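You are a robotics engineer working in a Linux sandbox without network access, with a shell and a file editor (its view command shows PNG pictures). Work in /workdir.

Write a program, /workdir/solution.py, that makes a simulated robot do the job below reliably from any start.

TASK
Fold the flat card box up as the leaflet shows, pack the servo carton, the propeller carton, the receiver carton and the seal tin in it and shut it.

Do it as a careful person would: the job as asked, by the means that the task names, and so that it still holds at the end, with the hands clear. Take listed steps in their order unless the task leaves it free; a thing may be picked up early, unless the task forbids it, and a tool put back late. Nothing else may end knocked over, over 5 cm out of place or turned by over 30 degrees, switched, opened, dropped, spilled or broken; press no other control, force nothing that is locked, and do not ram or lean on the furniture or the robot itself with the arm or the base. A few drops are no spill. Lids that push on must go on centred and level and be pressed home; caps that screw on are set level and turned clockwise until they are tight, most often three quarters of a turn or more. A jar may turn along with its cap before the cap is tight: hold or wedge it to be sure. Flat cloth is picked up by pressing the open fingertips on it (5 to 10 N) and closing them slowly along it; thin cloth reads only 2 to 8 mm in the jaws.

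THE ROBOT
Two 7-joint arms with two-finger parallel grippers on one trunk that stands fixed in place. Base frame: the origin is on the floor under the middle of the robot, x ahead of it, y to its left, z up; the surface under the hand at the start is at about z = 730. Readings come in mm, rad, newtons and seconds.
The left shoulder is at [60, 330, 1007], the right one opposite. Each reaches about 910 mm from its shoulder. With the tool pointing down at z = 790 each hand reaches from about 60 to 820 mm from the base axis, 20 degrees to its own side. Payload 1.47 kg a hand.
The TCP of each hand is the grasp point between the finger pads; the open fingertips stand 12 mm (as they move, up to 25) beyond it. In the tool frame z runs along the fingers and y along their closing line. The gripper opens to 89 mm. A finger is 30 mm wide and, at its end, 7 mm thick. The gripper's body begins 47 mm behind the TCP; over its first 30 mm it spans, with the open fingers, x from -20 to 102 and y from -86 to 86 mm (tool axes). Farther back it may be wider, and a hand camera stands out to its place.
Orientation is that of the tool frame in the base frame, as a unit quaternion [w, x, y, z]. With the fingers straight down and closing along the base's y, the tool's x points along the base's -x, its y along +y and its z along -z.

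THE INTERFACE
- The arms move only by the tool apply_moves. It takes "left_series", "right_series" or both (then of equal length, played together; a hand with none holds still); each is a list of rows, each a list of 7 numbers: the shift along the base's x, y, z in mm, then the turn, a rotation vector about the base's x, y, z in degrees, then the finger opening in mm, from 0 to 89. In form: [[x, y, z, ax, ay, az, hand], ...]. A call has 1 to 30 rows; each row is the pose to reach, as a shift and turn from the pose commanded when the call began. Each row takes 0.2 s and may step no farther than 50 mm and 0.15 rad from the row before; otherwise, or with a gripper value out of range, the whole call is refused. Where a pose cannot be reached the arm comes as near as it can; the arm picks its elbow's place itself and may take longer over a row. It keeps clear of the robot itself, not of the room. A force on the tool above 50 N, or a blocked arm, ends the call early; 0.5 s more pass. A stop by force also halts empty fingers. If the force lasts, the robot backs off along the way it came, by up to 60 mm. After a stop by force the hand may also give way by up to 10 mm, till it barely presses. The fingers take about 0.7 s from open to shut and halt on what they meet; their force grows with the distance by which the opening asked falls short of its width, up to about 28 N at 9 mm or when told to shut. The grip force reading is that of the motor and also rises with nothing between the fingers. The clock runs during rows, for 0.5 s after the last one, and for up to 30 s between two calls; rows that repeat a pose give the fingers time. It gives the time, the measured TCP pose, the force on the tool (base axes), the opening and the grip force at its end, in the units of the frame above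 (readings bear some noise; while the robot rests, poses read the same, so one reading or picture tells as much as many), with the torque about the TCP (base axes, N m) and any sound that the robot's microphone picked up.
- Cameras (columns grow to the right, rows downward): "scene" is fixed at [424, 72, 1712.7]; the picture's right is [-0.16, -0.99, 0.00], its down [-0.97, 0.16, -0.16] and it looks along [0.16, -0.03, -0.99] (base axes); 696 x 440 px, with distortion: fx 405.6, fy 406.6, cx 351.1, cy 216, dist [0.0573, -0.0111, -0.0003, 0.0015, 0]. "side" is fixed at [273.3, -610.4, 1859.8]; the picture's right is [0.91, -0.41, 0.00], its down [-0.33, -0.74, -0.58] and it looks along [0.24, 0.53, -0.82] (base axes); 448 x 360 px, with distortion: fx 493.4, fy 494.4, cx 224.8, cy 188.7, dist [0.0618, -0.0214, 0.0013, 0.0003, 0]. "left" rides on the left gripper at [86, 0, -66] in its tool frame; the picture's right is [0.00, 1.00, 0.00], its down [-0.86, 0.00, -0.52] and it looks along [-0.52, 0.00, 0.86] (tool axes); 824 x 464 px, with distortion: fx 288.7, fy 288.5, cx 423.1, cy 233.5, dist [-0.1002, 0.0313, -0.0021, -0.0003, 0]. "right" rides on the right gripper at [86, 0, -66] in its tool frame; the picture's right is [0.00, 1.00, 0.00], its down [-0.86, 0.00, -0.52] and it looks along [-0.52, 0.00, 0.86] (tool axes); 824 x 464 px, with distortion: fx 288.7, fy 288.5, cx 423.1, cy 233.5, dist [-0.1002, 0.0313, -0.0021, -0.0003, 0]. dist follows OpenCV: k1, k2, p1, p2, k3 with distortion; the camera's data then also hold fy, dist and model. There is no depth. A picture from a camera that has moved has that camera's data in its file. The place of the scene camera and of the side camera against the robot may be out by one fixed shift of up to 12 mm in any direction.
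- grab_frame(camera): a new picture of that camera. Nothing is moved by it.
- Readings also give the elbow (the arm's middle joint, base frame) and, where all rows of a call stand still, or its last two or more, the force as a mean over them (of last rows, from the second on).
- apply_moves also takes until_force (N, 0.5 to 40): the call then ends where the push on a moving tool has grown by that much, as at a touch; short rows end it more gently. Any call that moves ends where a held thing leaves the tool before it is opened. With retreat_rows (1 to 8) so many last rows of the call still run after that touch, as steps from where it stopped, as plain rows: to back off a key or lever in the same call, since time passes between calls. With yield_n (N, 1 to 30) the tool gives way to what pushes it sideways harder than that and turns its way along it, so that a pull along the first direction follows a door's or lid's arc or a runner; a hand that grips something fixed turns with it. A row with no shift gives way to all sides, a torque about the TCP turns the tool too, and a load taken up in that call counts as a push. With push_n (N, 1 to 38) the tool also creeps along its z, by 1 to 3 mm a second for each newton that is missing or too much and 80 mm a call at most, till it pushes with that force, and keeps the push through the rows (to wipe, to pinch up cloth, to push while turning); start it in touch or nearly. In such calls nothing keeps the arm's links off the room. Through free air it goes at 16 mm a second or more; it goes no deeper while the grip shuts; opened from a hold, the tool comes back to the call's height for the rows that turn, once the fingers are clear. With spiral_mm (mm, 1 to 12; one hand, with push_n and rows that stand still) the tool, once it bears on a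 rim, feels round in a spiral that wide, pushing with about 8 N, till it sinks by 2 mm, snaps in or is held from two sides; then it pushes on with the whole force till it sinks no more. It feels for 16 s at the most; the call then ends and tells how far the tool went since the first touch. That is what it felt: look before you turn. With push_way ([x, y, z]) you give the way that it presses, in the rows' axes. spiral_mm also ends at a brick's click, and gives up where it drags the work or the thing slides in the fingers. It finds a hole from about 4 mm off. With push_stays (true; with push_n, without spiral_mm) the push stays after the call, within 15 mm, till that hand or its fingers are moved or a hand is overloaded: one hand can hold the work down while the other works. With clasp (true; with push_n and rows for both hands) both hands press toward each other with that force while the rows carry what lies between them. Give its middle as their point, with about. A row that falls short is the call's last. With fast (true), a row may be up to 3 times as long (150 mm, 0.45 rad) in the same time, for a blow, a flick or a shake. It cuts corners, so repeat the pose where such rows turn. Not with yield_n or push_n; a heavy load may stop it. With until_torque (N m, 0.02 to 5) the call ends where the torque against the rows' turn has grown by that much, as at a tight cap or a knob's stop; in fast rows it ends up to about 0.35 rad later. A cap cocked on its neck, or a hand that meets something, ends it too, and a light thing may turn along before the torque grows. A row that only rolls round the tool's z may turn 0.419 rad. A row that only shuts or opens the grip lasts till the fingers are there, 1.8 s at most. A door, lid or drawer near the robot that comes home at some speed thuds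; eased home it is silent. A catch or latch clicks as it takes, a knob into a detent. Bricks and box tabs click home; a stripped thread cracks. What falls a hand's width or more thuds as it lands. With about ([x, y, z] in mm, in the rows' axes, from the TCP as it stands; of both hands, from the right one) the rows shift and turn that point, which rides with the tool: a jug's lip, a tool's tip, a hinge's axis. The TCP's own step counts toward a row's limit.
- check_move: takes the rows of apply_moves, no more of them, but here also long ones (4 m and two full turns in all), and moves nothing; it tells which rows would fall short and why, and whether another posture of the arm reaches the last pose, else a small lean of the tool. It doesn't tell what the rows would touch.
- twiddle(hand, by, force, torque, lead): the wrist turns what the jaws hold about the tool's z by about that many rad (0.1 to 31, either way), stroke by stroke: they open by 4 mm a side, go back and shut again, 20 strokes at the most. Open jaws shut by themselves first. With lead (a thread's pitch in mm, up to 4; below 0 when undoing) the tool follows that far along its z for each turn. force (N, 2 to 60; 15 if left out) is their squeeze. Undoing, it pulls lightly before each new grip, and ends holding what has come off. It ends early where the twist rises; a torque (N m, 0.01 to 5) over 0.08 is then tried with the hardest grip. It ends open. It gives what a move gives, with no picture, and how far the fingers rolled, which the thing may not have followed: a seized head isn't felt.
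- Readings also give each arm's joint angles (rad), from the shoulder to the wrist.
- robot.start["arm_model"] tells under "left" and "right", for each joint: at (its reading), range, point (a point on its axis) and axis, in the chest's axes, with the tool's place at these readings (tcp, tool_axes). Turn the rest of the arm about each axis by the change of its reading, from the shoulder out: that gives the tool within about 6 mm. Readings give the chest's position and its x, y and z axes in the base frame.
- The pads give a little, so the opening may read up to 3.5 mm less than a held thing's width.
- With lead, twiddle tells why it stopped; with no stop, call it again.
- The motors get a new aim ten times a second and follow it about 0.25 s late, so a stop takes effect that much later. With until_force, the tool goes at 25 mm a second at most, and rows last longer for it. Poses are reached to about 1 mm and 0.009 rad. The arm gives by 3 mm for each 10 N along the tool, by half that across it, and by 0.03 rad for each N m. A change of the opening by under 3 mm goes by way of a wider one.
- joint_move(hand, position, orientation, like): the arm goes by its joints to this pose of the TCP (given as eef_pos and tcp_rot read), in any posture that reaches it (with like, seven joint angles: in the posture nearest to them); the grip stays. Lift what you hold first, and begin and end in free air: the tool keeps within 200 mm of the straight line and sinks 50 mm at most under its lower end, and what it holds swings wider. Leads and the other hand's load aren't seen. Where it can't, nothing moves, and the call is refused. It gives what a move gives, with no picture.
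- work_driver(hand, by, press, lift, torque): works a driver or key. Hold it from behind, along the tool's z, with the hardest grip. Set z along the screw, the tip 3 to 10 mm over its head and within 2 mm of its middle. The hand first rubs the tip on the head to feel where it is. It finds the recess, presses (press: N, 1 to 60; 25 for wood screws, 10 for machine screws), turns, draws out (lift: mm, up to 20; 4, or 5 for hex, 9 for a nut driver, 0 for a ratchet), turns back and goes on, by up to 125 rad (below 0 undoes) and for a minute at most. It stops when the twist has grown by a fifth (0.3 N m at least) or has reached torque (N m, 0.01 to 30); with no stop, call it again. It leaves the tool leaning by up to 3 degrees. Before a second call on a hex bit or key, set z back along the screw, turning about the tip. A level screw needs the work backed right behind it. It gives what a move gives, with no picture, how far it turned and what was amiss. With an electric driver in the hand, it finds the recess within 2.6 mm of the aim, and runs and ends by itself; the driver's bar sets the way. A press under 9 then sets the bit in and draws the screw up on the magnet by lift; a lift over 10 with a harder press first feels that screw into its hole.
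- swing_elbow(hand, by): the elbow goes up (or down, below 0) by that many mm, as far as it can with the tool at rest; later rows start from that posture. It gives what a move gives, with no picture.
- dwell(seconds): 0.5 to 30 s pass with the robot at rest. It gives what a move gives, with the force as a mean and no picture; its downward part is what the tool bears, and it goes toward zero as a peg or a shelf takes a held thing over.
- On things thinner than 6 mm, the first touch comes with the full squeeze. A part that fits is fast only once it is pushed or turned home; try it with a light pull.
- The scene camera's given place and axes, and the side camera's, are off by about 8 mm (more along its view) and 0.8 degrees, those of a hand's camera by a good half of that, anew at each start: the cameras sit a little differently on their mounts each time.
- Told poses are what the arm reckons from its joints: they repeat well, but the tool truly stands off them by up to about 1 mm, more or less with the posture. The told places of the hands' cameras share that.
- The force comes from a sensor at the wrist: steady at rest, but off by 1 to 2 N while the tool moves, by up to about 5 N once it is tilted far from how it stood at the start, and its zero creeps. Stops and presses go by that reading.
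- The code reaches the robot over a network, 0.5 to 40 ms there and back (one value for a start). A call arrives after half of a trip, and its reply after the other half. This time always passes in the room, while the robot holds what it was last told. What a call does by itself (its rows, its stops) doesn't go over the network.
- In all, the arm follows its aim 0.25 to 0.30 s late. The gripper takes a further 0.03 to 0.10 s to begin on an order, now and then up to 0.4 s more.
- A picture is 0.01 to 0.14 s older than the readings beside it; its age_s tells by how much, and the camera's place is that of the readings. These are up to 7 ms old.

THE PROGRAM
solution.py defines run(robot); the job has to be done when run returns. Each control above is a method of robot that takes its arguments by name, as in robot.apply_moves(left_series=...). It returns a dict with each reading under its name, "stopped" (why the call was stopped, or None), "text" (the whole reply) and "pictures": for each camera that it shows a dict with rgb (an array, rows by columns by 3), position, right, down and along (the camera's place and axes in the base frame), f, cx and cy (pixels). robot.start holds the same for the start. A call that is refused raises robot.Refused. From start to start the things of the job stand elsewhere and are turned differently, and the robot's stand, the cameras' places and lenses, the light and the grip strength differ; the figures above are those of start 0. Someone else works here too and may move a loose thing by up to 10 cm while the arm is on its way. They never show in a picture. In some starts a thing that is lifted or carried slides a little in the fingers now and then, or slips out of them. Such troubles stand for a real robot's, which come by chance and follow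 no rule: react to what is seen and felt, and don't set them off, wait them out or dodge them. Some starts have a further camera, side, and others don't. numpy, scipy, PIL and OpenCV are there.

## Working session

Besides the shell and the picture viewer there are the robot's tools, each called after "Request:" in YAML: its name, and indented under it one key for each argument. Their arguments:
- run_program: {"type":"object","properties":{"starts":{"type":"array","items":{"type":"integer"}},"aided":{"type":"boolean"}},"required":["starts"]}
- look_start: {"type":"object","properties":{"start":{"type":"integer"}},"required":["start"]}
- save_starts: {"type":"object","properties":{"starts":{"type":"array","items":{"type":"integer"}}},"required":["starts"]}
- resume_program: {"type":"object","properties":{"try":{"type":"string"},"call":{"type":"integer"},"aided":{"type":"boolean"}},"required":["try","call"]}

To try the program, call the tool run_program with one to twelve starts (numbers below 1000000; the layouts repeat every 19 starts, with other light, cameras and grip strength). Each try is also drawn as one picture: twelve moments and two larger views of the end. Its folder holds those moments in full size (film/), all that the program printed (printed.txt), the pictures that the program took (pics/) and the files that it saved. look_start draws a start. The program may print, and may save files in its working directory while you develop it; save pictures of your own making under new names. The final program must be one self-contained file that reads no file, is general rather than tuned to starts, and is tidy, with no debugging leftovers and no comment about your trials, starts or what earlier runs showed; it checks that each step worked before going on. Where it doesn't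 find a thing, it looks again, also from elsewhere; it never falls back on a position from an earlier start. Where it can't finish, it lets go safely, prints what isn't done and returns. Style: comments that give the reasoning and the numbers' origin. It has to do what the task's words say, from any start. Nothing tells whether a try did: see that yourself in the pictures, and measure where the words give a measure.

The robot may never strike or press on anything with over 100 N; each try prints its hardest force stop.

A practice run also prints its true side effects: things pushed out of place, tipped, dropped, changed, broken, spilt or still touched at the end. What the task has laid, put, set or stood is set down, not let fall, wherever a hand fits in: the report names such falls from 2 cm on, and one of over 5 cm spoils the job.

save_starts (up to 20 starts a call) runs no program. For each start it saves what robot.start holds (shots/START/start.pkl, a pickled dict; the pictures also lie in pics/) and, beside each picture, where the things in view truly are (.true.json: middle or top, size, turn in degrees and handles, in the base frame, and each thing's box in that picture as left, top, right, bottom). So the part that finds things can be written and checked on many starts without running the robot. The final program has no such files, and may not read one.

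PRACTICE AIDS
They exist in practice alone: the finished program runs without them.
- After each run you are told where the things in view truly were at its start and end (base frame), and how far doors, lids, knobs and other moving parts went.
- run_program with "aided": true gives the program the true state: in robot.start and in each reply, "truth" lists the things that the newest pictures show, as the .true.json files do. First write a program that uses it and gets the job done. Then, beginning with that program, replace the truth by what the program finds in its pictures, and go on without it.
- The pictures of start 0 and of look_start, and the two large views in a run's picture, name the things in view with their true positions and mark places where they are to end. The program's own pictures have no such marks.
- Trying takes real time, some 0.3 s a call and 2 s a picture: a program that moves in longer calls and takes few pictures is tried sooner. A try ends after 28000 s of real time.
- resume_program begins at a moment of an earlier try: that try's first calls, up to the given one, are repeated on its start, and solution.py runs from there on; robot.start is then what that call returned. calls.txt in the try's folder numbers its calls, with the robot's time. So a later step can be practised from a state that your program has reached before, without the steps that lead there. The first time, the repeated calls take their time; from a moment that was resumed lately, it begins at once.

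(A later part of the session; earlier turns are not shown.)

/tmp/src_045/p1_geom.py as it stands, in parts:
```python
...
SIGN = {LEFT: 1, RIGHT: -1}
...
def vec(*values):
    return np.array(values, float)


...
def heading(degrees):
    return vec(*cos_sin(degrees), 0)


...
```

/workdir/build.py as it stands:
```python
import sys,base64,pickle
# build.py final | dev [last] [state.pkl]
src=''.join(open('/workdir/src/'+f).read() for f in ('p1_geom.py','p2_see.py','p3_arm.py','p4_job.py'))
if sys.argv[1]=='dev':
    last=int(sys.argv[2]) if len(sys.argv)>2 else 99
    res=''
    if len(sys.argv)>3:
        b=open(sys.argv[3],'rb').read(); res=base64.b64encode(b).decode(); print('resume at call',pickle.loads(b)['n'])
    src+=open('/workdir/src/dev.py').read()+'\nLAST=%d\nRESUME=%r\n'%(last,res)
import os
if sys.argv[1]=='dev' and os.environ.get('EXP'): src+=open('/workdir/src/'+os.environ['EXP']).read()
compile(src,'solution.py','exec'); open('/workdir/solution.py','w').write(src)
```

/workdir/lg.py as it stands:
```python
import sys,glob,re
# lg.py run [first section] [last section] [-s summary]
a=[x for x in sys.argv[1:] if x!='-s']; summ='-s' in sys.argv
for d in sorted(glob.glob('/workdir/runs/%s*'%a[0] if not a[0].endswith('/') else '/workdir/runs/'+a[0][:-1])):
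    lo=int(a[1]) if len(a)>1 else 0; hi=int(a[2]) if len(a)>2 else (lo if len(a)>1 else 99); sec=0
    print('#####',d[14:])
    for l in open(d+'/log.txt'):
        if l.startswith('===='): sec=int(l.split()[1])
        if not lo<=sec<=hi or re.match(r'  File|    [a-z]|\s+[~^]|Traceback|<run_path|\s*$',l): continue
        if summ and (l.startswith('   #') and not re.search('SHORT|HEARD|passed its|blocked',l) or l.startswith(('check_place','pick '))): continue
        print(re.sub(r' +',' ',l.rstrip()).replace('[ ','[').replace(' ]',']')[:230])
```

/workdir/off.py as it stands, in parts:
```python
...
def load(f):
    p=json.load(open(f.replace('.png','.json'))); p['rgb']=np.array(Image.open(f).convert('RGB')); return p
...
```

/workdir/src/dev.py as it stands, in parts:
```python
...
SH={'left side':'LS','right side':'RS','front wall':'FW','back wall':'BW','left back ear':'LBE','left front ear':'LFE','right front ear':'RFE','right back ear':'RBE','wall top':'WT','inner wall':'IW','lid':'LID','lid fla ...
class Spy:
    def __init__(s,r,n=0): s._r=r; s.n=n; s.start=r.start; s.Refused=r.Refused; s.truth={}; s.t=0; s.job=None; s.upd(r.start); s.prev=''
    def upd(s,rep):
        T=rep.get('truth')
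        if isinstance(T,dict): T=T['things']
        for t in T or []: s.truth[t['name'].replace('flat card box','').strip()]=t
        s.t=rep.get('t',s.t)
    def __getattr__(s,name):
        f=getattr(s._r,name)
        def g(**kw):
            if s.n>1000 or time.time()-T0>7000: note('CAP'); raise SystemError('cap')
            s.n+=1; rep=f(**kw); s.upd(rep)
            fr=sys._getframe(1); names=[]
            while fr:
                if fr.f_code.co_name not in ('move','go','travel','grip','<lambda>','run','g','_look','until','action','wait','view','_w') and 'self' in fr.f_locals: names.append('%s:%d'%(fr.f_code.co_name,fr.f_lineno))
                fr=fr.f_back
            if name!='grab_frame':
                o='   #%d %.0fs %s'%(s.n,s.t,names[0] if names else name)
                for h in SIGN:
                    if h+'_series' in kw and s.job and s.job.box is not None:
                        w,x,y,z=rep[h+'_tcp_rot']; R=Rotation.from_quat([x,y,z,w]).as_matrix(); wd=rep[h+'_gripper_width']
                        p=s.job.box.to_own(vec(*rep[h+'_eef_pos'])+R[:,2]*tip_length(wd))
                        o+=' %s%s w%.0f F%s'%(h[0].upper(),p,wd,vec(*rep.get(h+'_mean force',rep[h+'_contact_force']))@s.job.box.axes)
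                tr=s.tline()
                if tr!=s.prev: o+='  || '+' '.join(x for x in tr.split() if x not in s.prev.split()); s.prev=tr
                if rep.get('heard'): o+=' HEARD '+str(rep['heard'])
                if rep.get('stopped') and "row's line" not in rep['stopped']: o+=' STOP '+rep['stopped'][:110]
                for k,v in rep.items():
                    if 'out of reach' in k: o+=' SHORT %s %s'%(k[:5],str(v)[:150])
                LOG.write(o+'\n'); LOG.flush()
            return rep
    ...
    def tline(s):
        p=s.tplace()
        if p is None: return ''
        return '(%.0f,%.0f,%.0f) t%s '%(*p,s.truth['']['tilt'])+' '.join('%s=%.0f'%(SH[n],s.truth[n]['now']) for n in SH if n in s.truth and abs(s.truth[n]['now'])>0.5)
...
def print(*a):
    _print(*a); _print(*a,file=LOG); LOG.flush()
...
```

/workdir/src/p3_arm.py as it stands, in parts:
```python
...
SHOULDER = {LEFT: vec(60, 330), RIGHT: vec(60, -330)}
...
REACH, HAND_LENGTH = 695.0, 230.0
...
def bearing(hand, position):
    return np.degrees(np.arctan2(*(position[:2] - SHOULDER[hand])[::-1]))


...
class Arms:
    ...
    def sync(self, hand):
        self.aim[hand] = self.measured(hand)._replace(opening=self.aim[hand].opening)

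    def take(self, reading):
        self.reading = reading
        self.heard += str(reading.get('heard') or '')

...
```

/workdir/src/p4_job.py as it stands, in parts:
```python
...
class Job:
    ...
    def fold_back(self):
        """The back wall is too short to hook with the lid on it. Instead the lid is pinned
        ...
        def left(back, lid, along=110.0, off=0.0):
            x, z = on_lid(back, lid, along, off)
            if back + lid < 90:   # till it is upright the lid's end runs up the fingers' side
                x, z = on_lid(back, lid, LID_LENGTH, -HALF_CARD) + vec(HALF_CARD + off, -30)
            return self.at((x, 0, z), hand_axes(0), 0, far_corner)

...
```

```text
truly, parts that move: flat card box front wall turns from 90 (shut) to 0 (open) degrees: -0 at the start, -0 to 92.8 on the way, 89.4 at the end; flat card box left side turns from 90 (shut) to 0 (open) degrees: 0 at the start, 0 to 146.7 on the way, 89.4 at the end; flat card box right side turns from 90 (shut) to 0 (open) degrees: 0 at the start, 0 to 145.7 on the way, 89 at the end; flat card box wall top turns from 90 (shut) to 0 (open) degrees: -0 at the start, -0 to 84.2 on the way, 84.1 at the end; flat card box back wall turns from 90 (shut) to 0 (open) degrees: -0 at the start, -0.1 to 0.3 on the way, -0.1 at the end; flat card box right back ear turns from 90 (shut) to 0 (open) degrees: 0 at the start, -26.6 to 157 on the way, 92.2 at the end; flat card box left front ear turns from 90 (shut) to 0 (open) degrees: -0 at the start, -27.9 to 149 on the way, 89.6 at the end; flat card box inner wall turns from 90 (shut) to 0 (open) degrees: -0 at the start, -0 to 116.5 on the way, 95 at the end
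Trying again: an arm fell short: row 1 (row 1: the arm would meet the other arm; short by 21.0 mm and 0.017 rad)
Trying again: an arm fell short: row 5 (row 5: the arm would meet the other arm; short by 33.0 mm and 0.017 rad)
Trying again: an arm fell short: row 5 (row 5: the arm would meet the other arm; short by 32.0 mm and 0.017 rad)
Trying again: an arm fell short: row 5 (row 5: the arm would meet the other arm; short by 32.0 mm and 0.017 rad)
Stopped in folding the back wall : the back wall is not creased
end calls 240 t=502 real 592 (370,163,0) t0 LS=89 RS=89 FW=89 LBE=88 LFE=90 RFE=90 RBE=92 WT=84 IW=95

start 36: the program ran to its end; ended at 532 s after 259 calls; force stops 0; side effects: none; picture: runs/046_start36/film.png
truly, at the start (base frame, mm): flat card box middle [565.0, 140.0, 731.0], turned -77.0 degrees; servo carton middle [359.0, 63.0, 740.0], turned 95.0 degrees; flat card box inside top [567.0, 141.0, 733.0], turned -77.0 degrees; propeller carton middle [797.0, -45.0, 739.0], turned -135.0 degrees; receiver carton middle [432.0, -139.0, 739.0], turned -169.0 degrees; seal tin middle [634.0, -46.0, 739.0], turned 33.0 degrees; flat card box left front ear middle [441.0, 223.0, 731.0], turned to -0.0 degrees (shut 90.0, open 0.0); flat card box left side middle [541.0, 246.0, 731.0], turned to 0.0 degrees (shut 90.0, open 0.0); flat card box front wall middle [467.0, 118.0, 731.0], turned to -0.0 degrees (shut 90.0, open 0.0); flat card box wall top middle [440.0, 112.0, 731.0], turned to -0.0 degrees (shut 90.0, open 0.0); flat card box inner wall middle [414.0, 106.0, 731.0], turned to 0.0 degrees (shut 90.0, open 0.0); flat card box left back ear middle [639.0, 267.0, 731.0], turned to 0.0 degrees (shut 90.0, open 0.0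); flat card box back wall middle [663.0, 162.0, 731.0], turned to -0.0 degrees (shut 90.0, open 0.0); flat card box right front ear middle [489.0, 12.0, 731.0], turned to -0.0 degrees (shut 90.0, open 0.0); blue test plug middle [537.0, 417.0, 736.0], turned 90.0 degrees; flat card box right side middle [589.0, 35.0, 731.0], turned to 0.0 degrees (shut 90.0, open 0.0)
truly, at the end (base frame, mm): flat card box middle [394.0, 140.0, 732.0], turned -89.0 degrees; servo carton middle [366.0, -48.0, 740.0], turned 0.0 degrees; flat card box inside top [395.0, 140.0, 733.0], turned -89.0 degrees; propeller carton middle [797.0, -45.0, 739.0], turned -135.0 degrees; receiver carton middle [432.0, -139.0, 739.0], turned -169.0 degrees; seal tin middle [621.0, -111.0, 739.0], turned 5.0 degrees; flat card box right back ear middle [468.0, 84.0, 756.0], turned to 90.1 degrees (shut 90.0, open 0.0); flat card box left back ear middle [467.0, 198.0, 756.0], turned to 88.9 degrees (shut 90.0, open 0.0); flat card box right side middle [395.0, 56.0, 756.0], turned to 89.8 degrees (shut 90.0, open 0.0); flat card box left side middle [393.0, 224.0, 756.0], turned to 89.9 degrees (shut 90.0, open 0.0); flat card box left lid wing middle [592.0, 240.0, 732.0], turned to 0.4 degrees (shut 90.0, open 0.0); flat card box right lid wing middle [594.0, 44.0, 732.0], turned to 0.1 degrees (shut 90.0, open 0.0); blue test plug middle [537.0, 417.0, 736.0], turned 90.0 degrees; flat card box back wall middle [495.0, 141.0, 732.0], turned to -0.0 degrees (shut 90.0, open 0.0); blue test lead middle [442.0, 441.0, 733.0]; flat card box right front ear middle [321.0, 85.0, 756.0], turned to 89.6 degrees (shut 90.0, open 0.0)
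truly, parts that move: flat card box left front ear turns from 90 (shut) to 0 (open) degrees: -0 at the start, -28.1 to 147.9 on the way, 89.6 at the end; flat card box left side turns from 90 (shut) to 0 (open) degrees: 0 at the start, 0 to 146.7 on the way, 89.9 at the end; flat card box front wall turns from 90 (shut) to 0 (open) degrees: -0 at the start, -0 to 90.6 on the way, 89.4 at the end; flat card box wall top turns from 90 (shut) to 0 (open) degrees: -0 at the start, -0 to 97.7 on the way, 85 at the end; flat card box inner wall turns from 90 (shut) to 0 (open) degrees: 0 at the start, 0 to 109.4 on the way, 94.1 at the end; flat card box left back ear turns from 90 (shut) to 0 (open) degrees: 0 at the start, -28 to 151.8 on the way, 88.9 at the end; flat card box back wall turns from 90 (shut) to 0 (open) degrees: -0 at the start, -0.1 to 0.2 on the way, -0 at the end; flat card box right front ear turns from 90 (shut) to 0 (open) degrees: -0 at the start, -27.1 to 147.7 on the way, 89.6 at the end
Trying again: an arm fell short: row 5 (row 5: the arm would meet the other arm; short by 21.0 mm and 0.017 rad)
Trying again: an arm fell short: row 1 (row 1: the arm would meet the other arm; short by 24.0 mm and 0.017 rad)
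Trying again: an arm fell short: row 1 (row 1: the arm would meet the other arm; short by 23.0 mm and 0.017 rad)
Trying again: an arm fell short: row 1 (row 1: the arm would meet the other arm; short by 21.0 mm and 0.017 rad)
Stopped in folding the back wall : the back wall is not creased
end calls 259 t=532 real 605 (394,140,1) t0 LS=90 RS=90 FW=89 LBE=89 LFE=90 RFE=90 RBE=90 WT=85 IW=94

start 34: the program ran to its end; ended at 964 s after 411 calls; force stops 0; side effects: none; picture: runs/046_start34/film.png
truly, at the start (base frame, mm): flat card box middle [497.0, 269.0, 731.0], turned -107.0 degrees; servo carton middle [311.0, 117.0, 740.0], turned -35.0 degrees; flat card box inside top [499.0, 269.0, 733.0], turned -107.0 degrees; propeller carton middle [398.0, -25.0, 739.0], turned 169.0 degrees; receiver carton middle [695.0, -2.0, 739.0], turned -119.0 degrees; seal tin middle [490.0, 35.0, 739.0], turned 170.0 degrees; flat card box front wall middle [400.0, 298.0, 731.0], turned to -0.0 degrees (shut 90.0, open 0.0); flat card box wall top middle [374.0, 306.0, 731.0], turned to -0.0 degrees (shut 90.0, open 0.0); flat card box inner wall middle [348.0, 313.0, 731.0], turned to -0.0 degrees (shut 90.0, open 0.0); flat card box left front ear middle [429.0, 402.0, 731.0], turned to -0.0 degrees (shut 90.0, open 0.0); flat card box left side middle [528.0, 373.0, 731.0], turned to 0.0 degrees (shut 90.0, open 0.0); flat card box right front ear middle [368.0, 195.0, 731.0], turned to -0.0 degrees (shut 90.0, open 0.0); flat card box right side middle [466.0, 166.0, 731.0], turned to 0.0 degrees (shut 90.0, open 0.0); blue test plug middle [487.0, 467.0, 736.0], turned 90.0 degrees; flat card box back wall middle [593.0, 240.0, 731.0],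 turned to -0.0 degrees (shut 90.0, open 0.0); blue test lead middle [392.0, 491.0, 733.0]
truly, at the end (base frame, mm): flat card box middle [424.0, 110.0, 731.0], turned -90.0 degrees; servo carton middle [398.0, 142.0, 743.0], turned -179.0 degrees; flat card box inside top [426.0, 110.0, 733.0], turned -90.0 degrees; propeller carton middle [457.0, 145.0, 742.0], turned 91.0 degrees; receiver carton middle [398.0, 78.0, 742.0], turned -179.0 degrees; seal tin middle [456.0, 76.0, 742.0], turned 130.0 degrees; flat card box right lid wing middle [429.0, 30.0, 761.0], turned to 88.2 degrees (shut 90.0, open 0.0); flat card box left lid wing middle [428.0, 188.0, 761.0], turned to 92.8 degrees (shut 90.0, open 0.0); flat card box right side middle [425.0, 26.0, 756.0], turned to 89.3 degrees (shut 90.0, open 0.0); flat card box left side middle [424.0, 194.0, 756.0], turned to 89.6 degrees (shut 90.0, open 0.0); flat card box right back ear middle [498.0, 53.0, 756.0], turned to 89.4 degrees (shut 90.0, open 0.0); flat card box left back ear middle [498.0, 167.0, 756.0], turned to 89.4 degrees (shut 90.0, open 0.0); flat card box lid middle [432.0, 110.0, 779.0], turned to 92.9 degrees (shut 90.0, open 0.0); flat card box right front ear middle [351.0, 54.0, 756.0], turned to 89.6 degrees (shut 90.0, open 0.0); flat card box left front ear middle [351.0, 164.0, 756.0], turned to 89.6 degrees (shut 90.0, open 0.0); flat card box wall top middle [351.0, 110.0, 780.0], turned to 85.1 degrees (shut 90.0, open 0.0)
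truly, parts that move: flat card box front wall turns from 90 (shut) to 0 (open) degrees: -0 at the start, -0 to 90.6 on the way, 89.4 at the end; flat card box wall top turns from 90 (shut) to 0 (open) degrees: -0 at the start, -0 to 97.5 on the way, 85.1 at the end; flat card box inner wall turns from 90 (shut) to 0 (open) degrees: -0 at the start, -0 to 109.6 on the way, 94 at the end; flat card box left front ear turns from 90 (shut) to 0 (open) degrees: -0 at the start, -35 to 148.3 on the way, 89.6 at the end; flat card box left side turns from 90 (shut) to 0 (open) degrees: 0 at the start, 0 to 148.2 on the way, 89.6 at the end; flat card box right front ear turns from 90 (shut) to 0 (open) degrees: -0 at the start, -21.1 to 150.4 on the way, 89.6 at the end; flat card box right side turns from 90 (shut) to 0 (open) degrees: 0 at the start, 0 to 143.6 on the way, 89.3 at the end; flat card box back wall turns from 90 (shut) to 0 (open) degrees: -0 at the start, -0.1 to 90.5 on the way, 87.4 at the end
ALL DONE
end calls 411 t=964 real 984 (424,110,0) t0 LS=90 RS=89 FW=89 BW=87 LBE=89 LFE=90 RFE=90 RBE=89 WT=85 IW=94 LID=93 FL=87 LW=93 RW=88
```

```bash
cd /workdir; python3 lg.py 046_start31/ 5 5 | head -48; echo; python3 lg.py 039_start25/ 5 5 | head; python3 lg.py 039_start21/ 5 5 | head -40
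```

```text
##### 046_start31
==== 5 folding the back wall call 176 t=411 real 490
 #177 416s move_box:994 L[-3.2 84.3 82.9] w40 F[-0.2 -0.2 0.2] R[0.6 -220. 199.4] w89 F[-0.1 0.3 -0.2]
check_place #178 q1.00 [460.9 166. -0.7] err [-1.1 -1. 0.3]
 #179 418s move_box:994 L[-4.3 84.4 27.7] w40 F[0.3 -0.3 0.2]
 #180 419s move_box:994 L[-4.4 84.4 27.2] w3 F[-0.1 -0.2 0.3] || (463,167,-1)
 #181 424s move_box:994 L[-3.7 84.4 27.4] w3 F[0.2 0. -0.3] || (372,166,0)
 #182 426s move_box:994 L[-3.8 84.3 27.] w28 F[-0. -0. 0.1] || (372,165,0)
 #183 427s move_box:994 L[-3.6 83.8 87.4] w28 F[-0.2 0.1 0.2]
 #184 428s look:680 L[-4.3 84.6 199.7] w28 F[0.3 0. 0.2] R[88.3 -218.1 199.4] w89 F[0.2 0.2 0.]
 #185 432s look:680 L[-0.1 150.7 199.6] w89 F[0. -0.3 0.1] R[-0.4 -150.4 200.] w89 F[0.1 0.3 0.1]
look #187 q1.00 [371. 165.4 0.1] err [-1. 0.4 0.1] FW=88 WT=90 IW=90 LS=91 LFE=90 LBE=90 RS=90 RFE=90 RBE=89
 truth (372,165,0) t0 LS=90 RS=91 FW=89 LBE=90 LFE=90 RFE=90 RBE=90 WT=86 IW=93
 #188 436s pin:942 L[204.8 67.6 73.7] w70 F[0.1 -0.4 0.3]
check_place #189 q1.00 [371.2 164.9 0.2] err [-0.8 -0.1 0.2]
 #190 437s pin:944 L[204.7 45.5 12.8] w70 F[-0. -0.1 0.5]
 #191 439s pin:945 L[205.9 43.2 7.2] w72 F[-3. 1.9 10.1] || (373,165,0)
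 #192 440s pin:946 L[206.9 42.9 7.] w74 F[-5.5 1.1 21.2]
check_place #193 q1.00 [371.5 164.8 0.2] err [-1.5 -0.2 0.2]
 #194 442s fold_back:1255 R[-55.5 -91.9 183.] w30 F[0.1 0.1 0.] SHORT right row 4 (row 4: the arm would meet the other arm; short by 17.0 mm and 0.017 rad)
 #195 443s fold_back:1255 R[-55.9 -92.2 182.9] w22 F[0.1 0.1 0.1] SHORT right row 1 (row 1: the arm would meet the other arm; short by 20.0 mm and 0.017 rad)
Trying again: an arm fell short: row 1 (row 1: the arm would meet the other arm; short by 20.0 mm and 0.017 rad)
 #196 444s withdraw:916 L[204.6 50.7 14.6] w70 F[0.2 0.2 0.9] || (373,166,0) STOP stopped in row 4 (left hand): the held thing left the tool; the commanded pose is now the measured one
 #197 446s withdraw:916 L[206.3 68.9 80.2] w70 F[-0. -0.2 0.3]
 #198 447s look:680 L[205.5 69.1 200.7] w70 F[0.1 -0. 0.4] R[-55.5 -91.7 199.9] w22 F[0.2 0.4 -0.1]
 #199 450s look:680 L[99.9 150.5 199.9] w89 F[-0.4 -0. 0.5] R[99.6 -150.6 199.3] w88 F[0.2 0.2 0.]
look #201 q1.00 [371.3 164.9 0.1] err [-1.7 -1.1 0.1] FW=88 WT=90 IW=90 LS=91 LFE=90 LBE=90 RS=90 RFE=90 RBE=89
 truth (373,166,0) t0 LS=90 RS=91 FW=89 LBE=90 LFE=90 RFE=90 RBE=90 WT=86 IW=93
 #202 453s pin:942 L[205.1 67. 73.7] w70 F[0.4 -0.1 0.4]
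check_place #203 q1.00 [371.4 164.4 0.2] err [-1.6 -1.6 0.2]
 #204 455s pin:944 L[204.7 45.2 12.6] w70 F[-0.2 0.1 0.4]
 #205 457s pin:945 L[205.7 43.6 7.3] w72 F[-3.2 1.9 10.5]
 #206 458s pin:946 L[206.8 43.7 6.7] w74 F[-6.3 1.4 21.3]
check_place #207 q1.00 [371.4 164.4 0.2] err [-1.6 -1.6 0.2]
 #208 460s fold_back:1255 R[-36.8 -77.8 181.9] w15 F[-0.2 -0.2 0.] SHORT right row 5 (row 5: the arm would meet the other arm; short by 32.0 mm and 0.017 rad)
Trying again: an arm fell short: row 5 (row 5: the arm would meet the other arm; short by 32.0 mm and 0.017 rad)
 #209 462s withdraw:916 L[206.3 51.9 18.5] w70 F[0.5 0.7 0.8] STOP stopped in row 4 (left hand): the held thing left the tool; the commanded pose is now the measured one
 #210 463s withdraw:916 L[207.3 69.8 79.9] w70 F[0.3 -0.5 0.2]
 #211 465s look:680 L[206.8 68.6 200.9] w70 F[-0. -0.2 0.4] R[-37.3 -77.3 200.] w15 F[-0.2 0. 0.]
 #212 468s look:680 L[100.2 149. 199.8] w89 F[-0.5 -0. 0.5] R[99.4 -150.3 199.7] w89 F[0.3 -0. 0.1]
look #214 q1.00 [371.3 165.2 0.2] err [-1.7 -0.8 0.2] FW=88 WT=90 IW=90 LS=92 LFE=90 LBE=90 RS=90 RFE=90 RBE=89
 truth (373,166,0) t0 LS=90 RS=91 FW=89 LBE=90 LFE=90 RFE=90 RBE=90 WT=86 IW=93
 #215 471s pin:942 L[204.3 67.8 73.2] w70 F[0.3 -0.1 0.1]
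check_place #216 q1.00 [371.1 164.5 0.4] err [-1.9 -1.5 0.4]
 #217 473s pin:944 L[205.3 46.1 12.8] w70 F[0.2 -0.2 0.4]
 #218 475s pin:945 L[206.4 44.3 7.4] w71 F[-2.7 1.6 9.8]
 #219 476s pin:946 L[207.3 44.2 6.8] w74 F[-5.7 1.3 20.9]
check_place #220 q0.99 [371.1 164.5 0.4] err [-1.9 -1.5 0.4]

##### 039_start25
##### 039_start21
==== 5 folding the back wall call 173 t=402 real 480
 #174 403s move_box:947 L[-1.6 151. 200.2] w88 F[0.3 -0.6 0.] R[1.2 -149.5 200.3] w89 F[0.3 -0.3 -0.8]
 #175 408s move_box:947 L[-3.8 83.7 83.1] w40 F[0.4 -0.8 0.] R[-0.5 -219.6 200.6] w89 F[0.3 -0.7 -1.1]
check_place #176 q1.00 [462.7 48. -0.8] err [-0.3 0. 0.2]
 #177 409s move_box:947 L[-3. 83.4 27.6] w40 F[0.4 -0.3 0.]
 #178 411s move_box:947 L[-2.9 84.6 27.1] w3 F[0.3 -0.3 0.] || (463,49,-1)
 #179 416s move_box:947 L[-3.1 83.9 27.4] w3 F[0.5 -0.3 -0.5] || (370,51,0)
 #180 418s move_box:947 L[-3.2 83.9 26.9] w28 F[0.4 -0.3 -0.2]
 #181 419s move_box:947 L[-3.3 84.2 87.7] w28 F[0.3 -0.2 0.1]
 #182 420s look:660 L[-3.2 84.1 200.5] w28 F[0.1 -0.4 0.2] R[88.9 -222.2 200.6] w89 F[0.3 -0.3 -0.6]
 #183 424s look:660 L[0.4 150.3 199.8] w88 F[0.4 -0.3 -0.2] R[-0. -150. 199.8] w89 F[0.1 -0.3 -0.5]
look #185 q1.00 [370.2 51.9 -0.3] err [0.2 0.9 -0.3] FW=88 WT=90 IW=90 LS=90 LFE=90 LBE=91 RS=91 RFE=90 RBE=87
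 truth (370,51,0) t0 LS=90 RS=90 FW=90 LBE=90 LFE=90 RFE=90 RBE=88 WT=81 IW=98
 #186 427s pin:905 L[204.8 67.5 73.9] w70 F[-0.3 -0.2 0.6]
check_place #187 q1.00 [369.5 51.1 -0.1] err [-0.5 0.1 -0.1]
 #188 429s pin:907 L[204.7 45.8 12.2] w70 F[-0.3 -0.1 0.2]
 #189 430s pin:908 L[206.9 42.8 7.8] w71 F[-2.8 3.3 10.1]
 #190 432s pin:909 L[207.3 42.7 7.1] w74 F[-6.4 4.5 20.6] || (370,50,0)
check_place #191 q1.00 [370.3 50.1 -0.2] err [0.3 0.1 -0.2]
 #192 435s fold_back:1204 R[-98.5 -45.3 32.9] w0 F[0.2 -0.1 -0.9]
 #193 437s fold_back:1204 R[-84.2 -45.5 31.6] w0 F[-6.8 -2.5 1.7] || (376,49,0)
 #194 442s fold_back:1204 R[34.8 -45.1 151.4] w0 F[-1.9 -0.7 2.2] || t64 LBE=89
 #195 444s fold_back:1204 R[109.4 -44.9 155.1] w0 F[-0.8 -1.7 6.1] || t91 LBE=90
 #196 465s fold_back:1204
 #197 468s fold_back:1204 R[-56.3 -44.7 130.6] w0 F[0.3 -0.3 -0.7] || t43 BW=43 LBE=89
 #198 469s release:915 R[-56.2 -44.6 130.5] w0 F[0.3 -0.2 -0.9]
 #199 470s withdraw:882 L[205. 52.5 15.1] w70 F[0. -0.1 1.9] || (376,50,0) t42 BW=42 STOP stopped in row 4 (left hand): the held thing left the tool; the commanded pose is now the measured one
 #200 472s withdraw:882 L[207. 69. 79.] w70 F[-0.7 -0.2 0.3]
 #201 473s look:660 L[207. 69.4 198.8] w70 F[-0.8 -0.1 0.3] R[-55.7 -44.6 199.6] w0 F[-0.2 -0.4 -0.9]
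 #202 476s look:660 L[98. 149.5 197.] w89 F[0.1 -0.3 -0.2] R[100.1 -150. 198.4] w89 F[0.2 -0.2 -1.]
look #204 q0.98 [375.6 50.5 -0.3] err [0.1 0.5 -0.3] TR=42 FW=88 WT=89 IW=90 LS=91 LFE=90 LBE=90 RS=91 RFE=90 RBE=86
 truth (376,50,0) t42 LS=90 RS=90 FW=90 BW=42 LBE=89 LFE=90 RFE=90 RBE=88 WT=81 IW=98
```

```bash
cd /workdir; grep -n "def fold_back" -A26 runs/039_start21/solution.py
```

```text
1184:    def fold_back(self):
1185-        """The back wall is too short to hook with the lid on it. Instead the lid is pinned
1186-        and the tray is tipped up on end about the same crease."""
1187-        def pose(angle, overlap):
1188-            c, s = cos_sin(angle)
1189-            radius = 2 * HALF_LENGTH + HALF_CARD + PAD_END - overlap
1190-            return self.at((HALF_LENGTH - radius * c + 35 * s, -45, HALF_CARD + radius * s + 35 * c),
1191-                           hand_axes(-90, 10 * c, 180), 0, (0, -PAD_END, PAD_END))
1192-
1193-        def action(_):
1194-            self.pin(LEFT, (205, 58), 90, 20)
1195-            start = self.box.angles['tray']
1196-            self.arms.travel({RIGHT: pose(start, -15)}, LOOK_HEIGHT - 20)
1197-            self.arms.go(RIGHT, pose(start, 3), step=3, hold=1)
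1198-            self.arms.go(RIGHT, *(pose(a, np.interp(a, [0, 30], [3, 5])) for a in steps(start, 90, 3)), hold=2)
1199-            self.arms.wait(20)
1200-            self.arms.go(RIGHT, *(pose(a, 3) for a in steps(85, 35, 5)), pose(35, -25), hold=1)
1201-            self.release(RIGHT)
1202-
1203-        self.move_box(LEFT, self.places['lid'])
1204-        self.until('the back wall is not creased', lambda: self.box.angles['tray'] > 28, action,
1205-                   [{'tray': angle} for angle in range(0, 71, 4)], 100)
1206-
1207-    def fold_lid(self):
1208-        # The wings must stand square or more, or they land on the sides. The camera is inward
1209-        # for the hook, clear of whatever stands beside the box, and then turns out of the way.
1210-        self.fold('right wing', 88, 162, RIGHT, ((205, 58), 90, 20), 39.5, vec(200, 0, 0), 90, 0, x=130)
```

```bash
cd /workdir; sed -n 186,196p runs/046_start31/calls.txt | cut -c1-400; ls runs/046_start31/pics | sed -n 60,80p | tr '\n' ' '; python3 - <<'EOF'
import json,glob
f=sorted(glob.glob('/workdir/runs/046_start31/pics/*left.json'))[-3]
print(json.load(open(f)))
EOF
grep -n "elbow" src/*.py; ls runs/046_start31/film
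```

```text
186 432.3 s grab_frame
187 432.4 s grab_frame
188 435.5 s apply_moves
189 435.5 s grab_frame
190 437.3 s apply_moves
191 439.0 s apply_moves
192 440.2 s apply_moves
193 440.2 s grab_frame
194 441.9 s apply_moves
195 443.1 s apply_moves
196 444.3 s apply_moves
164_left.png 165_right.json 165_right.png 167_right.json 167_right.png 172_right.json 172_right.png 187_right.json 187_right.png 209_left.json 209_left.png 210_right.json 210_right.png 213_right.json 213_right.png 221_left.json 221_left.png 222_right.json 222_right.png 224_right.json 224_right.png {'position': [471.9, 400.4, 1008.4], 'right': [1.0, -0.0012, -0.002], 'down': [-0.0, -0.8562, 0.5167], 'along': [-0.0024, -0.5166, -0.8562], 'f': 288.7, 'cx': 423.1, 'cy': 233.5, 'fy': 288.5, 'dist': [-0.1002, 0.0313, -0.0021, -0.0003, 0], 'model': 'radial', 'age_s': 0.026}
src/p3_arm.py:184:    def elbow_up(self, hand, pose):
src/p3_arm.py:185:        """Goes to the pose with the elbow straight over the arm. In that posture the last
src/p4_job.py:86:            self.arms.elbow_up(hand, shifted(self.lookout(hand, y=190), 40 * UP))
00_0s.png
01_28s.png
02_46s.png
03_68s.png
04_112s.png
05_144s.png
06_173s.png
07_237s.png
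08_283s.png
09_354s.png
10_416s.png
11_504s.png
```

View /workdir/runs/046_start31/film.png

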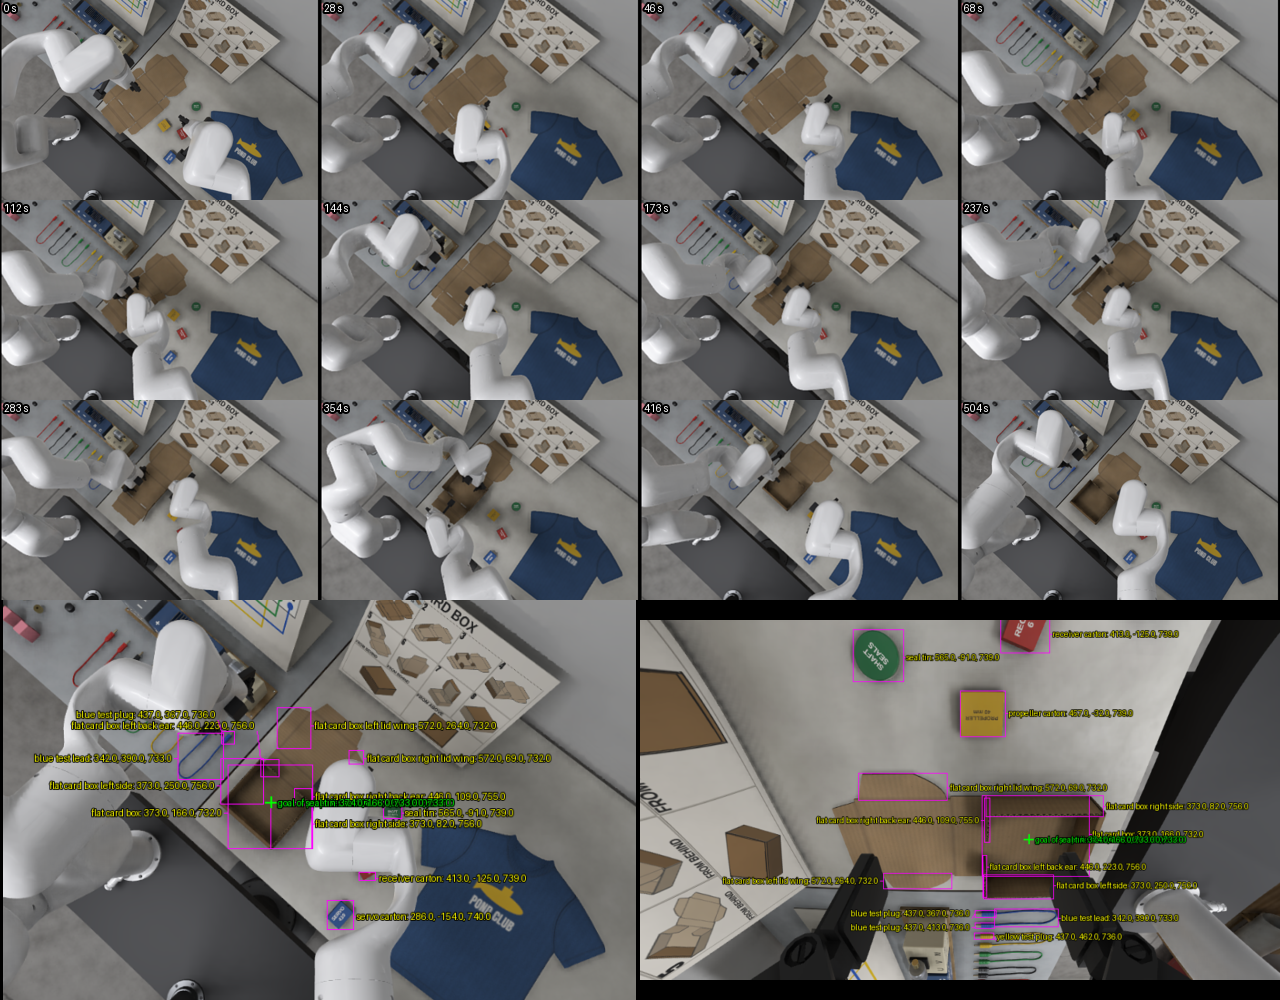

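```bash
cd /workdir; python3 lg.py 046_start29/ 6 6 | tail -42 | cut -c1-200 | head -24; echo ....; python3 lg.py 046_start26/ 5 5 | tail -24 | cut -c1-200; for s in 20 23 34; do python3 lg.py 046_start$s/ -s | grep -E "SHORT|Trying|HEARD|#####|loose" | cut -c1-170; done
```

```text
check_place #282 q0.99 [375.2 51.8 1.2] err [-1.3 0.1 0.2]
 #283 718s move_box:994 L[29.5 84.3 71.] w40 F[1.2 0.7 0.]
 #284 720s move_box:994 L[29.5 84.3 70.7] w3 F[1.4 0.6 -0.2]
 #285 725s move_box:994 L[-3.6 84. 27.1] w3 F[0.5 0.8 0.3] || (371,56,0) t1 BW=38
 #286 726s move_box:994 L[-3.4 84.2 27.2] w3 F[0.7 0.9 0.4]
 #287 727s move_box:994 L[-3.4 84.2 26.7] w28 F[0.7 0.8 0.3] || t0
 #288 729s move_box:994 L[-11.6 83.6 50.] w28 F[0.7 0.6 -0.1] SHORT left row 3 (row 3: the arm would meet the robot's body; short by 12.0 mm and 0.0 rad)
 #289 730s move_box:994 L[-11.6 83.5 49.8] w28 F[0.6 0.7 0.1] SHORT left row 1 (row 1: the arm would meet the robot's body; short by 12.0 mm and 0.0 rad)
 #290 731s move_box:994 L[-11.6 83.5 49.8] w28 F[0.7 0.6 0.1] SHORT left row 1 (row 1: the arm would meet the robot's body; short by 12.0 mm and 0.0 rad)
 #291 732s move_box:994 L[-11.6 83.5 49.8] w28 F[0.9 0.6 0.1] SHORT left row 1 (row 1: the arm would meet the robot's body; short by 12.0 mm and 0.0 rad)
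 #292 732s move_box:994 L[-11.6 83.5 49.8] w28 F[0.8 0.7 0.2] SHORT left row 1 (row 1: the arm would meet the robot's body; short by 12.0 mm and 0.0 rad)
 #293 733s move_box:994 L[-11.6 83.5 49.8] w28 F[0.8 0.7 0.1] SHORT left row 1 (row 1: the arm would meet the robot's body; short by 12.0 mm and 0.0 rad)
 #294 734s move_box:994 L[-11.6 83.5 49.8] w28 F[0.9 0.6 0.] SHORT left row 1 (row 1: the arm would meet the robot's body; short by 12.0 mm and 0.0 rad)
 #295 735s move_box:994 L[-11.6 83.5 49.8] w28 F[0.9 0.7 0.1] SHORT left row 1 (row 1: the arm would meet the robot's body; short by 12.0 mm and 0.0 rad)
 #296 736s move_box:994 L[-11.6 83.5 49.8] w28 F[0.9 0.8 -0.1] SHORT left row 1 (row 1: the arm would meet the robot's body; short by 12.0 mm and 0.0 rad)
 #297 736s move_box:994 L[-11.6 83.5 49.8] w28 F[0.9 0.8 0.1] SHORT left row 1 (row 1: the arm would meet the robot's body; short by 12.0 mm and 0.0 rad)
 #298 737s move_box:994 L[-11.6 83.5 49.8] w28 F[0.8 0.8 0.1] SHORT left row 1 (row 1: the arm would meet the robot's body; short by 12.0 mm and 0.0 rad)
Trying again: an arm fell short: row 1 (row 1: the arm would meet the robot's body; short by 12.0 mm and 0.0 rad)
 #299 738s withdraw:916 L[-11.6 83.5 49.8] w28 F[0.8 0.6 0.] SHORT left row 1 (row 1: the arm would meet the robot's body; short by 13.0 mm and 0.0 rad)
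 #300 739s withdraw:916 L[-11.6 83.5 49.8] w28 F[0.8 0.8 0.2] SHORT left row 1 (row 1: the arm would meet the robot's body; short by 13.0 mm and 0.0 rad)
 #301 740s withdraw:916 L[-11.6 83.5 49.8] w28 F[0.8 0.8 0.1] SHORT left row 1 (row 1: the arm would meet the robot's body; short by 13.0 mm and 0.0 rad)
 #302 740s withdraw:916 L[-11.6 83.5 49.8] w28 F[0.8 0.8 0.1] SHORT left row 1 (row 1: the arm would meet the robot's body; short by 13.0 mm and 0.0 rad)
 #303 741s withdraw:916 L[-11.6 83.5 49.8] w28 F[0.7 0.9 0.1] SHORT left row 1 (row 1: the arm would meet the robot's body; short by 13.0 mm and 0.0 rad)
 #304 742s withdraw:916 L[-11.6 83.5 49.8] w28 F[0.7 0.8 0.2] SHORT left row 1 (row 1: the arm would meet the robot's body; short by 13.0 mm and 0.0 rad)
....
 truth (373,76,0) t0 LS=90 RS=90 FW=89 LBE=90 LFE=90 RFE=90 RBE=89 WT=87 IW=92
 #203 459s pin:942 L[204.9 68.3 74.1] w70 F[-0.7 -0.8 0.3]
check_place #204 q1.00 [371.6 74.6 0.5] err [-1.4 -1.4 0.5]
 #205 460s pin:944 L[204.6 45.5 12.7] w70 F[-0.9 -0.7 0.4]
 #206 462s pin:945 L[206.1 43. 6.4] w71 F[-3.1 2. 9.4] || (373,75,0)
 #207 464s pin:946 L[206.8 42.7 6.4] w73 F[-7.3 2.4 22.5]
check_place #208 q1.00 [372.1 74.2 0.5] err [-0.9 -0.8 0.5]
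 #209 467s fold_back:1255 R[-98.8 -44.7 32.7] w0 F[-0.1 0.5 -0.3]
 #210 469s fold_back:1255 R[-85.3 -46.4 32.5] w0 F[-7.5 -1.4 1.3] || (376,74,0) FW=90
 #211 473s fold_back:1255 R[-14.9 -45.8 128.8] w0 F[-3.6 -1.3 2.7] || (376,75,0) t44 LID=1 SHORT right row 16 (row 16: the arm would meet the other arm; short by 5.0 mm and 0.0 rad)
 #212 473s fold_back:1255 R[-14.8 -45.8 128.7] w0 F[-3.5 -1.3 2.5] SHORT right row 1 (row 1: the arm would meet the other arm; short by 14.0 mm and 0.017 rad)
 #213 474s fold_back:1255 R[-14.8 -45.8 128.7] w0 F[-3.4 -1.2 2.4] SHORT right row 1 (row 1: the arm would meet the other arm; short by 22.0 mm and 0.017 rad)
Trying again: an arm fell short: row 1 (row 1: the arm would meet the other arm; short by 22.0 mm and 0.017 rad)
 #214 475s withdraw:916 L[205. 51.9 16.5] w70 F[-0.7 0.1 0.4] || (397,70,3) t5 FW=89 BW=10 LBE=89 LID=-2 STOP stopped in row 4 (left hand): the held thing left the tool; the commanded pose is now the 
 #215 477s withdraw:916 L[207.5 69.7 79.3] w70 F[-0.7 -0.3 0.] || (396,70,3) t0
 #216 478s look:680 L[207.3 69.6 200.8] w70 F[-0.8 -0.2 -0.4] R[-12.7 -45.9 200.1] w0 F[0. 0.6 -0.6]
 #217 481s look:680 L[100.1 149.7 200.] w89 F[-1. -0.1 0.4] R[100. -150. 200.2] w89 F[0.1 0.1 -0.4] || RBE=88
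 #220 484s look:680 L[160.1 149.9 199.6] w89 F[-0.4 -0.3 0.2] R[160. -150.4 199.7] w89 F[-0.1 0.4 -0.6]
 #223 488s look:680 L[59.8 149.8 200.5] w89 F[-1. -0.3 0.4] R[60.1 -149.7 200.1] w89 F[-0.2 0.3 -0.5]
look #225 q0.70 [372.1 74.2 0.5] err [-23.9 4.2 -2.5] FW=88 WT=90 IW=90 LS=92 LFE=90 LBE=90 RS=92 RFE=90 RBE=88
 truth (396,70,3) t0 LS=90 RS=90 FW=89 BW=10 LBE=89 LFE=90 RFE=90 RBE=88 WT=87 IW=92 LID=-2
Stopped in folding the back wall : the box is not to be seen in any shape that it should have
 [{'tray': angle} for angle in range(0, 71, 4)], 100)
end calls 225 t=488 real 552 (396,70,3) t0 LS=90 RS=90 FW=89 BW=10 LBE=89 LFE=90 RFE=90 RBE=88 WT=87 IW=92 LID=-2
##### 046_start20
 #184 430s seat_tabs:1212 L[-72.1 55.5 54.5] w0 F[-2.2 -0.3 14.6] || WT=83 IW=98 HEARD click, click
loose []
 #403 950s shut_lid:1367 R[-49.8 0.2 105.3] w0 F[1.8 0. 0.2] SHORT right row 2 (row 2: the arm would meet the other arm; short by 5.0 mm and 0.0 rad)
##### 046_start23
 #170 404s seat_tabs:1212 L[-72.6 55.2 54.9] w0 F[-3.2 -0.3 14.9] || (479,174,0) WT=81 IW=100 HEARD click, click
 #195 446s fold_back:1255 R[-54.6 -92.3 183.3] w30 F[0.1 0.6 0.2] SHORT right row 4 (row 4: the arm would meet the other arm; short by 18.0 mm and 0.017 rad)
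 #196 447s fold_back:1255 R[-54.5 -92.9 183.3] w22 F[0.2 0.6 0.2] SHORT right row 1 (row 1: the arm would meet the other arm; short by 21.0 mm and 0.017 rad)
Trying again: an arm fell short: row 1 (row 1: the arm would meet the other arm; short by 21.0 mm and 0.017 rad)
loose []
##### 046_start34
 #173 407s seat_tabs:1212 L[-73.2 55.6 54.4] w0 F[-3.1 -1.4 14.7] || WT=83 IW=97 HEARD click, click
loose []
```

```bash
cd /workdir; python3 - <<'EOF'
import re
s=open('src/dev.py').read()
s=s.replace("""                tr=s.tline()
                if tr!=s.prev:""","""                if names and names[0].startswith(('look','pin')) or name in ('swing_elbow','joint_move') or any('out of reach' in k for k in rep): o+=' E%.0f/%.0f'%tuple(eoff(rep,h) for h in SIGN)
                tr=s.tline()
                if tr!=s.prev:""")
s=s.replace("class Spy:","""def eoff(rep,h):
    w,x,y,z=rep[h+'_tcp_rot']; R=Rotation.from_quat([x,y,z,w]).as_matrix()
    wr=vec(*rep[h+'_eef_pos'])-HAND_LENGTH*R[:,2]
    return SIGN[h]*heading(bearing(h,wr)+90)[:2]@(vec(*rep[h+'_elbow'][:2])-SHOULDER[h])
class Spy:""")
open('src/dev.py','w').write(s)
EOF
cat > src/exp1.py <<'EOF'
def exp(j):
    def show(t):
        r=j.arms.reading
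        print(t,*['%s e%.0f %s %s'%(h,eoff(r,h),r[h+'_elbow'],np.round(r[h+'_joint angles'],2).tolist()) for h in SIGN],r['t'])
    show('start')
    for by in (300,-15,-15,300):
        for h in SIGN:
            r=j.robot.swing_elbow(hand=h,by=by); j.arms.take(r)
        show(by); 
    print(r['text'][:300])
    for h in SIGN: j.arms.sync(h)
    j.fold_back(); show('end')
STEPS=list(STEPS); STEPS[5]=(exp,'exp')
EOF
EXP=exp1.py python3 build.py dev 6 runs/046_start31/state5.pkl
```

```text
resume at call 176
```

Request:
resume_program:
  try: "046_start31"
  call: 176
  aided: true

```text
start 31: the program ran to its end; ended at 495 s after 39 calls; force stops 0; side effects: none; picture: runs/047_start31/film.png
truly, at the start (base frame, mm): flat card box middle [389.0, 165.0, 731.0], turned -98.0 degrees; servo carton middle [286.0, -154.0, 740.0], turned -1.0 degrees; flat card box inside top [391.0, 164.0, 733.0], turned -98.0 degrees; propeller carton middle [384.0, -30.0, 739.0], turned 79.0 degrees; receiver carton middle [413.0, -125.0, 739.0], turned -110.0 degrees; seal tin middle [565.0, -91.0, 739.0], turned -49.0 degrees; flat card box left side middle [404.0, 272.0, 731.0], turned to 0.0 degrees (shut 90.0, open 0.0); flat card box back wall middle [489.0, 151.0, 731.0], turned to -0.0 degrees (shut 90.0, open 0.0); flat card box right back ear middle [473.0, 44.0, 731.0], turned to 0.0 degrees (shut 90.0, open 0.0); flat card box left back ear middle [504.0, 257.0, 731.0], turned to 0.0 degrees (shut 90.0, open 0.0); flat card box front wall middle [289.0, 179.0, 731.0], turned to -0.0 degrees (shut 90.0, open 0.0); flat card box right side middle [374.0, 58.0, 731.0], turned to 0.0 degrees (shut 90.0, open 0.0); flat card box left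 front ear middle [303.0, 286.0, 731.0], turned to -0.0 degrees (shut 90.0, open 0.0); flat card box right lid wing middle [573.0, 40.0, 731.0], turned to 0.0 degrees (shut 90.0, open 0.0); flat card box wall top middle [262.0, 183.0, 731.0], turned to -0.0 degrees (shut 90.0, open 0.0); blue test plug middle [437.0, 367.0, 736.0], turned 90.0 degrees
truly, at the end (base frame, mm): flat card box middle [392.0, 165.0, 777.0], turned -90.0 degrees; servo carton middle [286.0, -154.0, 740.0], turned -1.0 degrees; flat card box inside top [395.0, 165.0, 778.0], turned -90.0 degrees; propeller carton middle [457.0, -32.0, 739.0], turned 0.0 degrees; receiver carton middle [413.0, -125.0, 739.0], turned -110.0 degrees; seal tin middle [565.0, -91.0, 739.0], turned -49.0 degrees; flat card box left side middle [407.0, 249.0, 797.0], turned to 89.8 degrees (shut 90.0, open 0.0); flat card box right side middle [407.0, 81.0, 797.0], turned to 90.7 degrees (shut 90.0, open 0.0); flat card box left front ear middle [348.0, 220.0, 841.0], turned to 89.6 degrees (shut 90.0, open 0.0); flat card box right front ear middle [348.0, 110.0, 840.0], turned to 89.6 degrees (shut 90.0, open 0.0); flat card box wall top middle [363.0, 165.0, 860.0], turned to 85.8 degrees (shut 90.0, open 0.0); flat card box right back ear middle [466.0, 108.0, 752.0], turned to 89.2 degrees (shut 90.0, open 0.0); flat card box left back ear middle [466.0, 222.0, 753.0], turned to 89.2 degrees (shut 90.0, open 0.0); blue test plug middle [437.0, 367.0, 736.0], turned 90.0 degrees; flat card box inner wall middle [352.0, 165.0, 839.0], turned to 93.3 degrees (shut 90.0, open 0.0); flat card box front wall middle [345.0, 165.0, 843.0], turned to 89.4 degrees (shut 90.0, open 0.0)
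truly, parts that move: flat card box left side turns from 90 (shut) to 0 (open) degrees: 0 at the start, 0 to 147.5 on the way, 89.8 at the end; flat card box back wall turns from 90 (shut) to 0 (open) degrees: -0 at the start, -0.1 to 36.9 on the way, 36.8 at the end; flat card box right back ear turns from 90 (shut) to 0 (open) degrees: 0 at the start, -29.3 to 153.1 on the way, 89.2 at the end; flat card box left back ear turns from 90 (shut) to 0 (open) degrees: 0 at the start, -31.6 to 153.8 on the way, 89.2 at the end; flat card box front wall turns from 90 (shut) to 0 (open) degrees: -0 at the start, -0 to 90.6 on the way, 89.4 at the end; flat card box right side turns from 90 (shut) to 0 (open) degrees: 0 at the start, 0 to 147 on the way, 90.7 at the end; flat card box left front ear turns from 90 (shut) to 0 (open) degrees: -0 at the start, -31.6 to 150.4 on the way, 89.6 at the end; flat card box right lid wing turns from 90 (shut) to 0 (open) degrees: 0 at the start, 0 to 0 on the way, 0 at the end
start left e-130 [58.1, 200.0, 1275.1] [-1.19, -0.51, 1.11, 2.31, 0.5, 1.12, 1.21] right e1 [144.9, -259.0, 1282.8] [0.68, 0.21, 0.03, 1.86, 0.0, 1.08, 2.28] 411.7
300 left e-52 [50.9, 277.9, 1299.9] [-0.7, -0.27, 0.7, 2.33, 0.2, 1.03, 1.45] right e1 [144.9, -259.0, 1282.8] [0.68, 0.21, 0.03, 1.86, 0.0, 1.08, 2.28] 413.8
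-15 left e-97 [54.0, 232.8, 1288.2] [-1.04, -0.4, 1.0, 2.32, 0.38, 1.07, 1.31] right e69 [191.9, -308.0, 1272.8] [-0.17, 0.35, 0.99, 1.85, -0.32, 1.12, 2.5] 416.5
-15 left e-129 [58.0, 200.9, 1274.9] [-1.18, -0.5, 1.11, 2.31, 0.5, 1.12, 1.21] right e101 [216.0, -330.1, 1259.7] [-0.32, 0.46, 1.19, 1.84, -0.46, 1.16, 2.6] 418.5
300 left e-53 [51.1, 277.1, 1300.2] [-0.71, -0.27, 0.72, 2.33, 0.21, 1.03, 1.44] right e63 [188.2, -304.0, 1274.3] [-0.13, 0.33, 0.94, 1.85, -0.29, 1.11, 2.48] 420.8
t: 420.8
left_eef_pos: [460.4, 312.5, 942.9]
left_tcp_rot: [0.001, 0.708, 0.706, 0.002]
left_contact_force: [-0.2, -0.2, 0.1]
left_moment: [0.05, -0.03, 0.0]
left_gripper_width: 88.3
left_finger_force: 0.0
left_joint angles: [-0.712, -0.274, 0.716, 2.328, 0.208, 1.028, 1.443]
left_elbow: [51.1, 277.
end left e-55 [62.0, 275.1, 1300.2] [-0.83, -0.26, 0.82, 2.29, 0.21, 1.03, 1.44] right e3 [157.1, -253.1, 1277.9] [0.65, 0.25, 0.06, 1.8, -0.02, 1.09, 2.28] 494.4
ALL DONE
end calls 215 t=494 real 83 (378,165,0) t37 LS=90 RS=91 FW=89 BW=37 LBE=89 LFE=90 RFE=90 RBE=89 WT=86 IW=93
```

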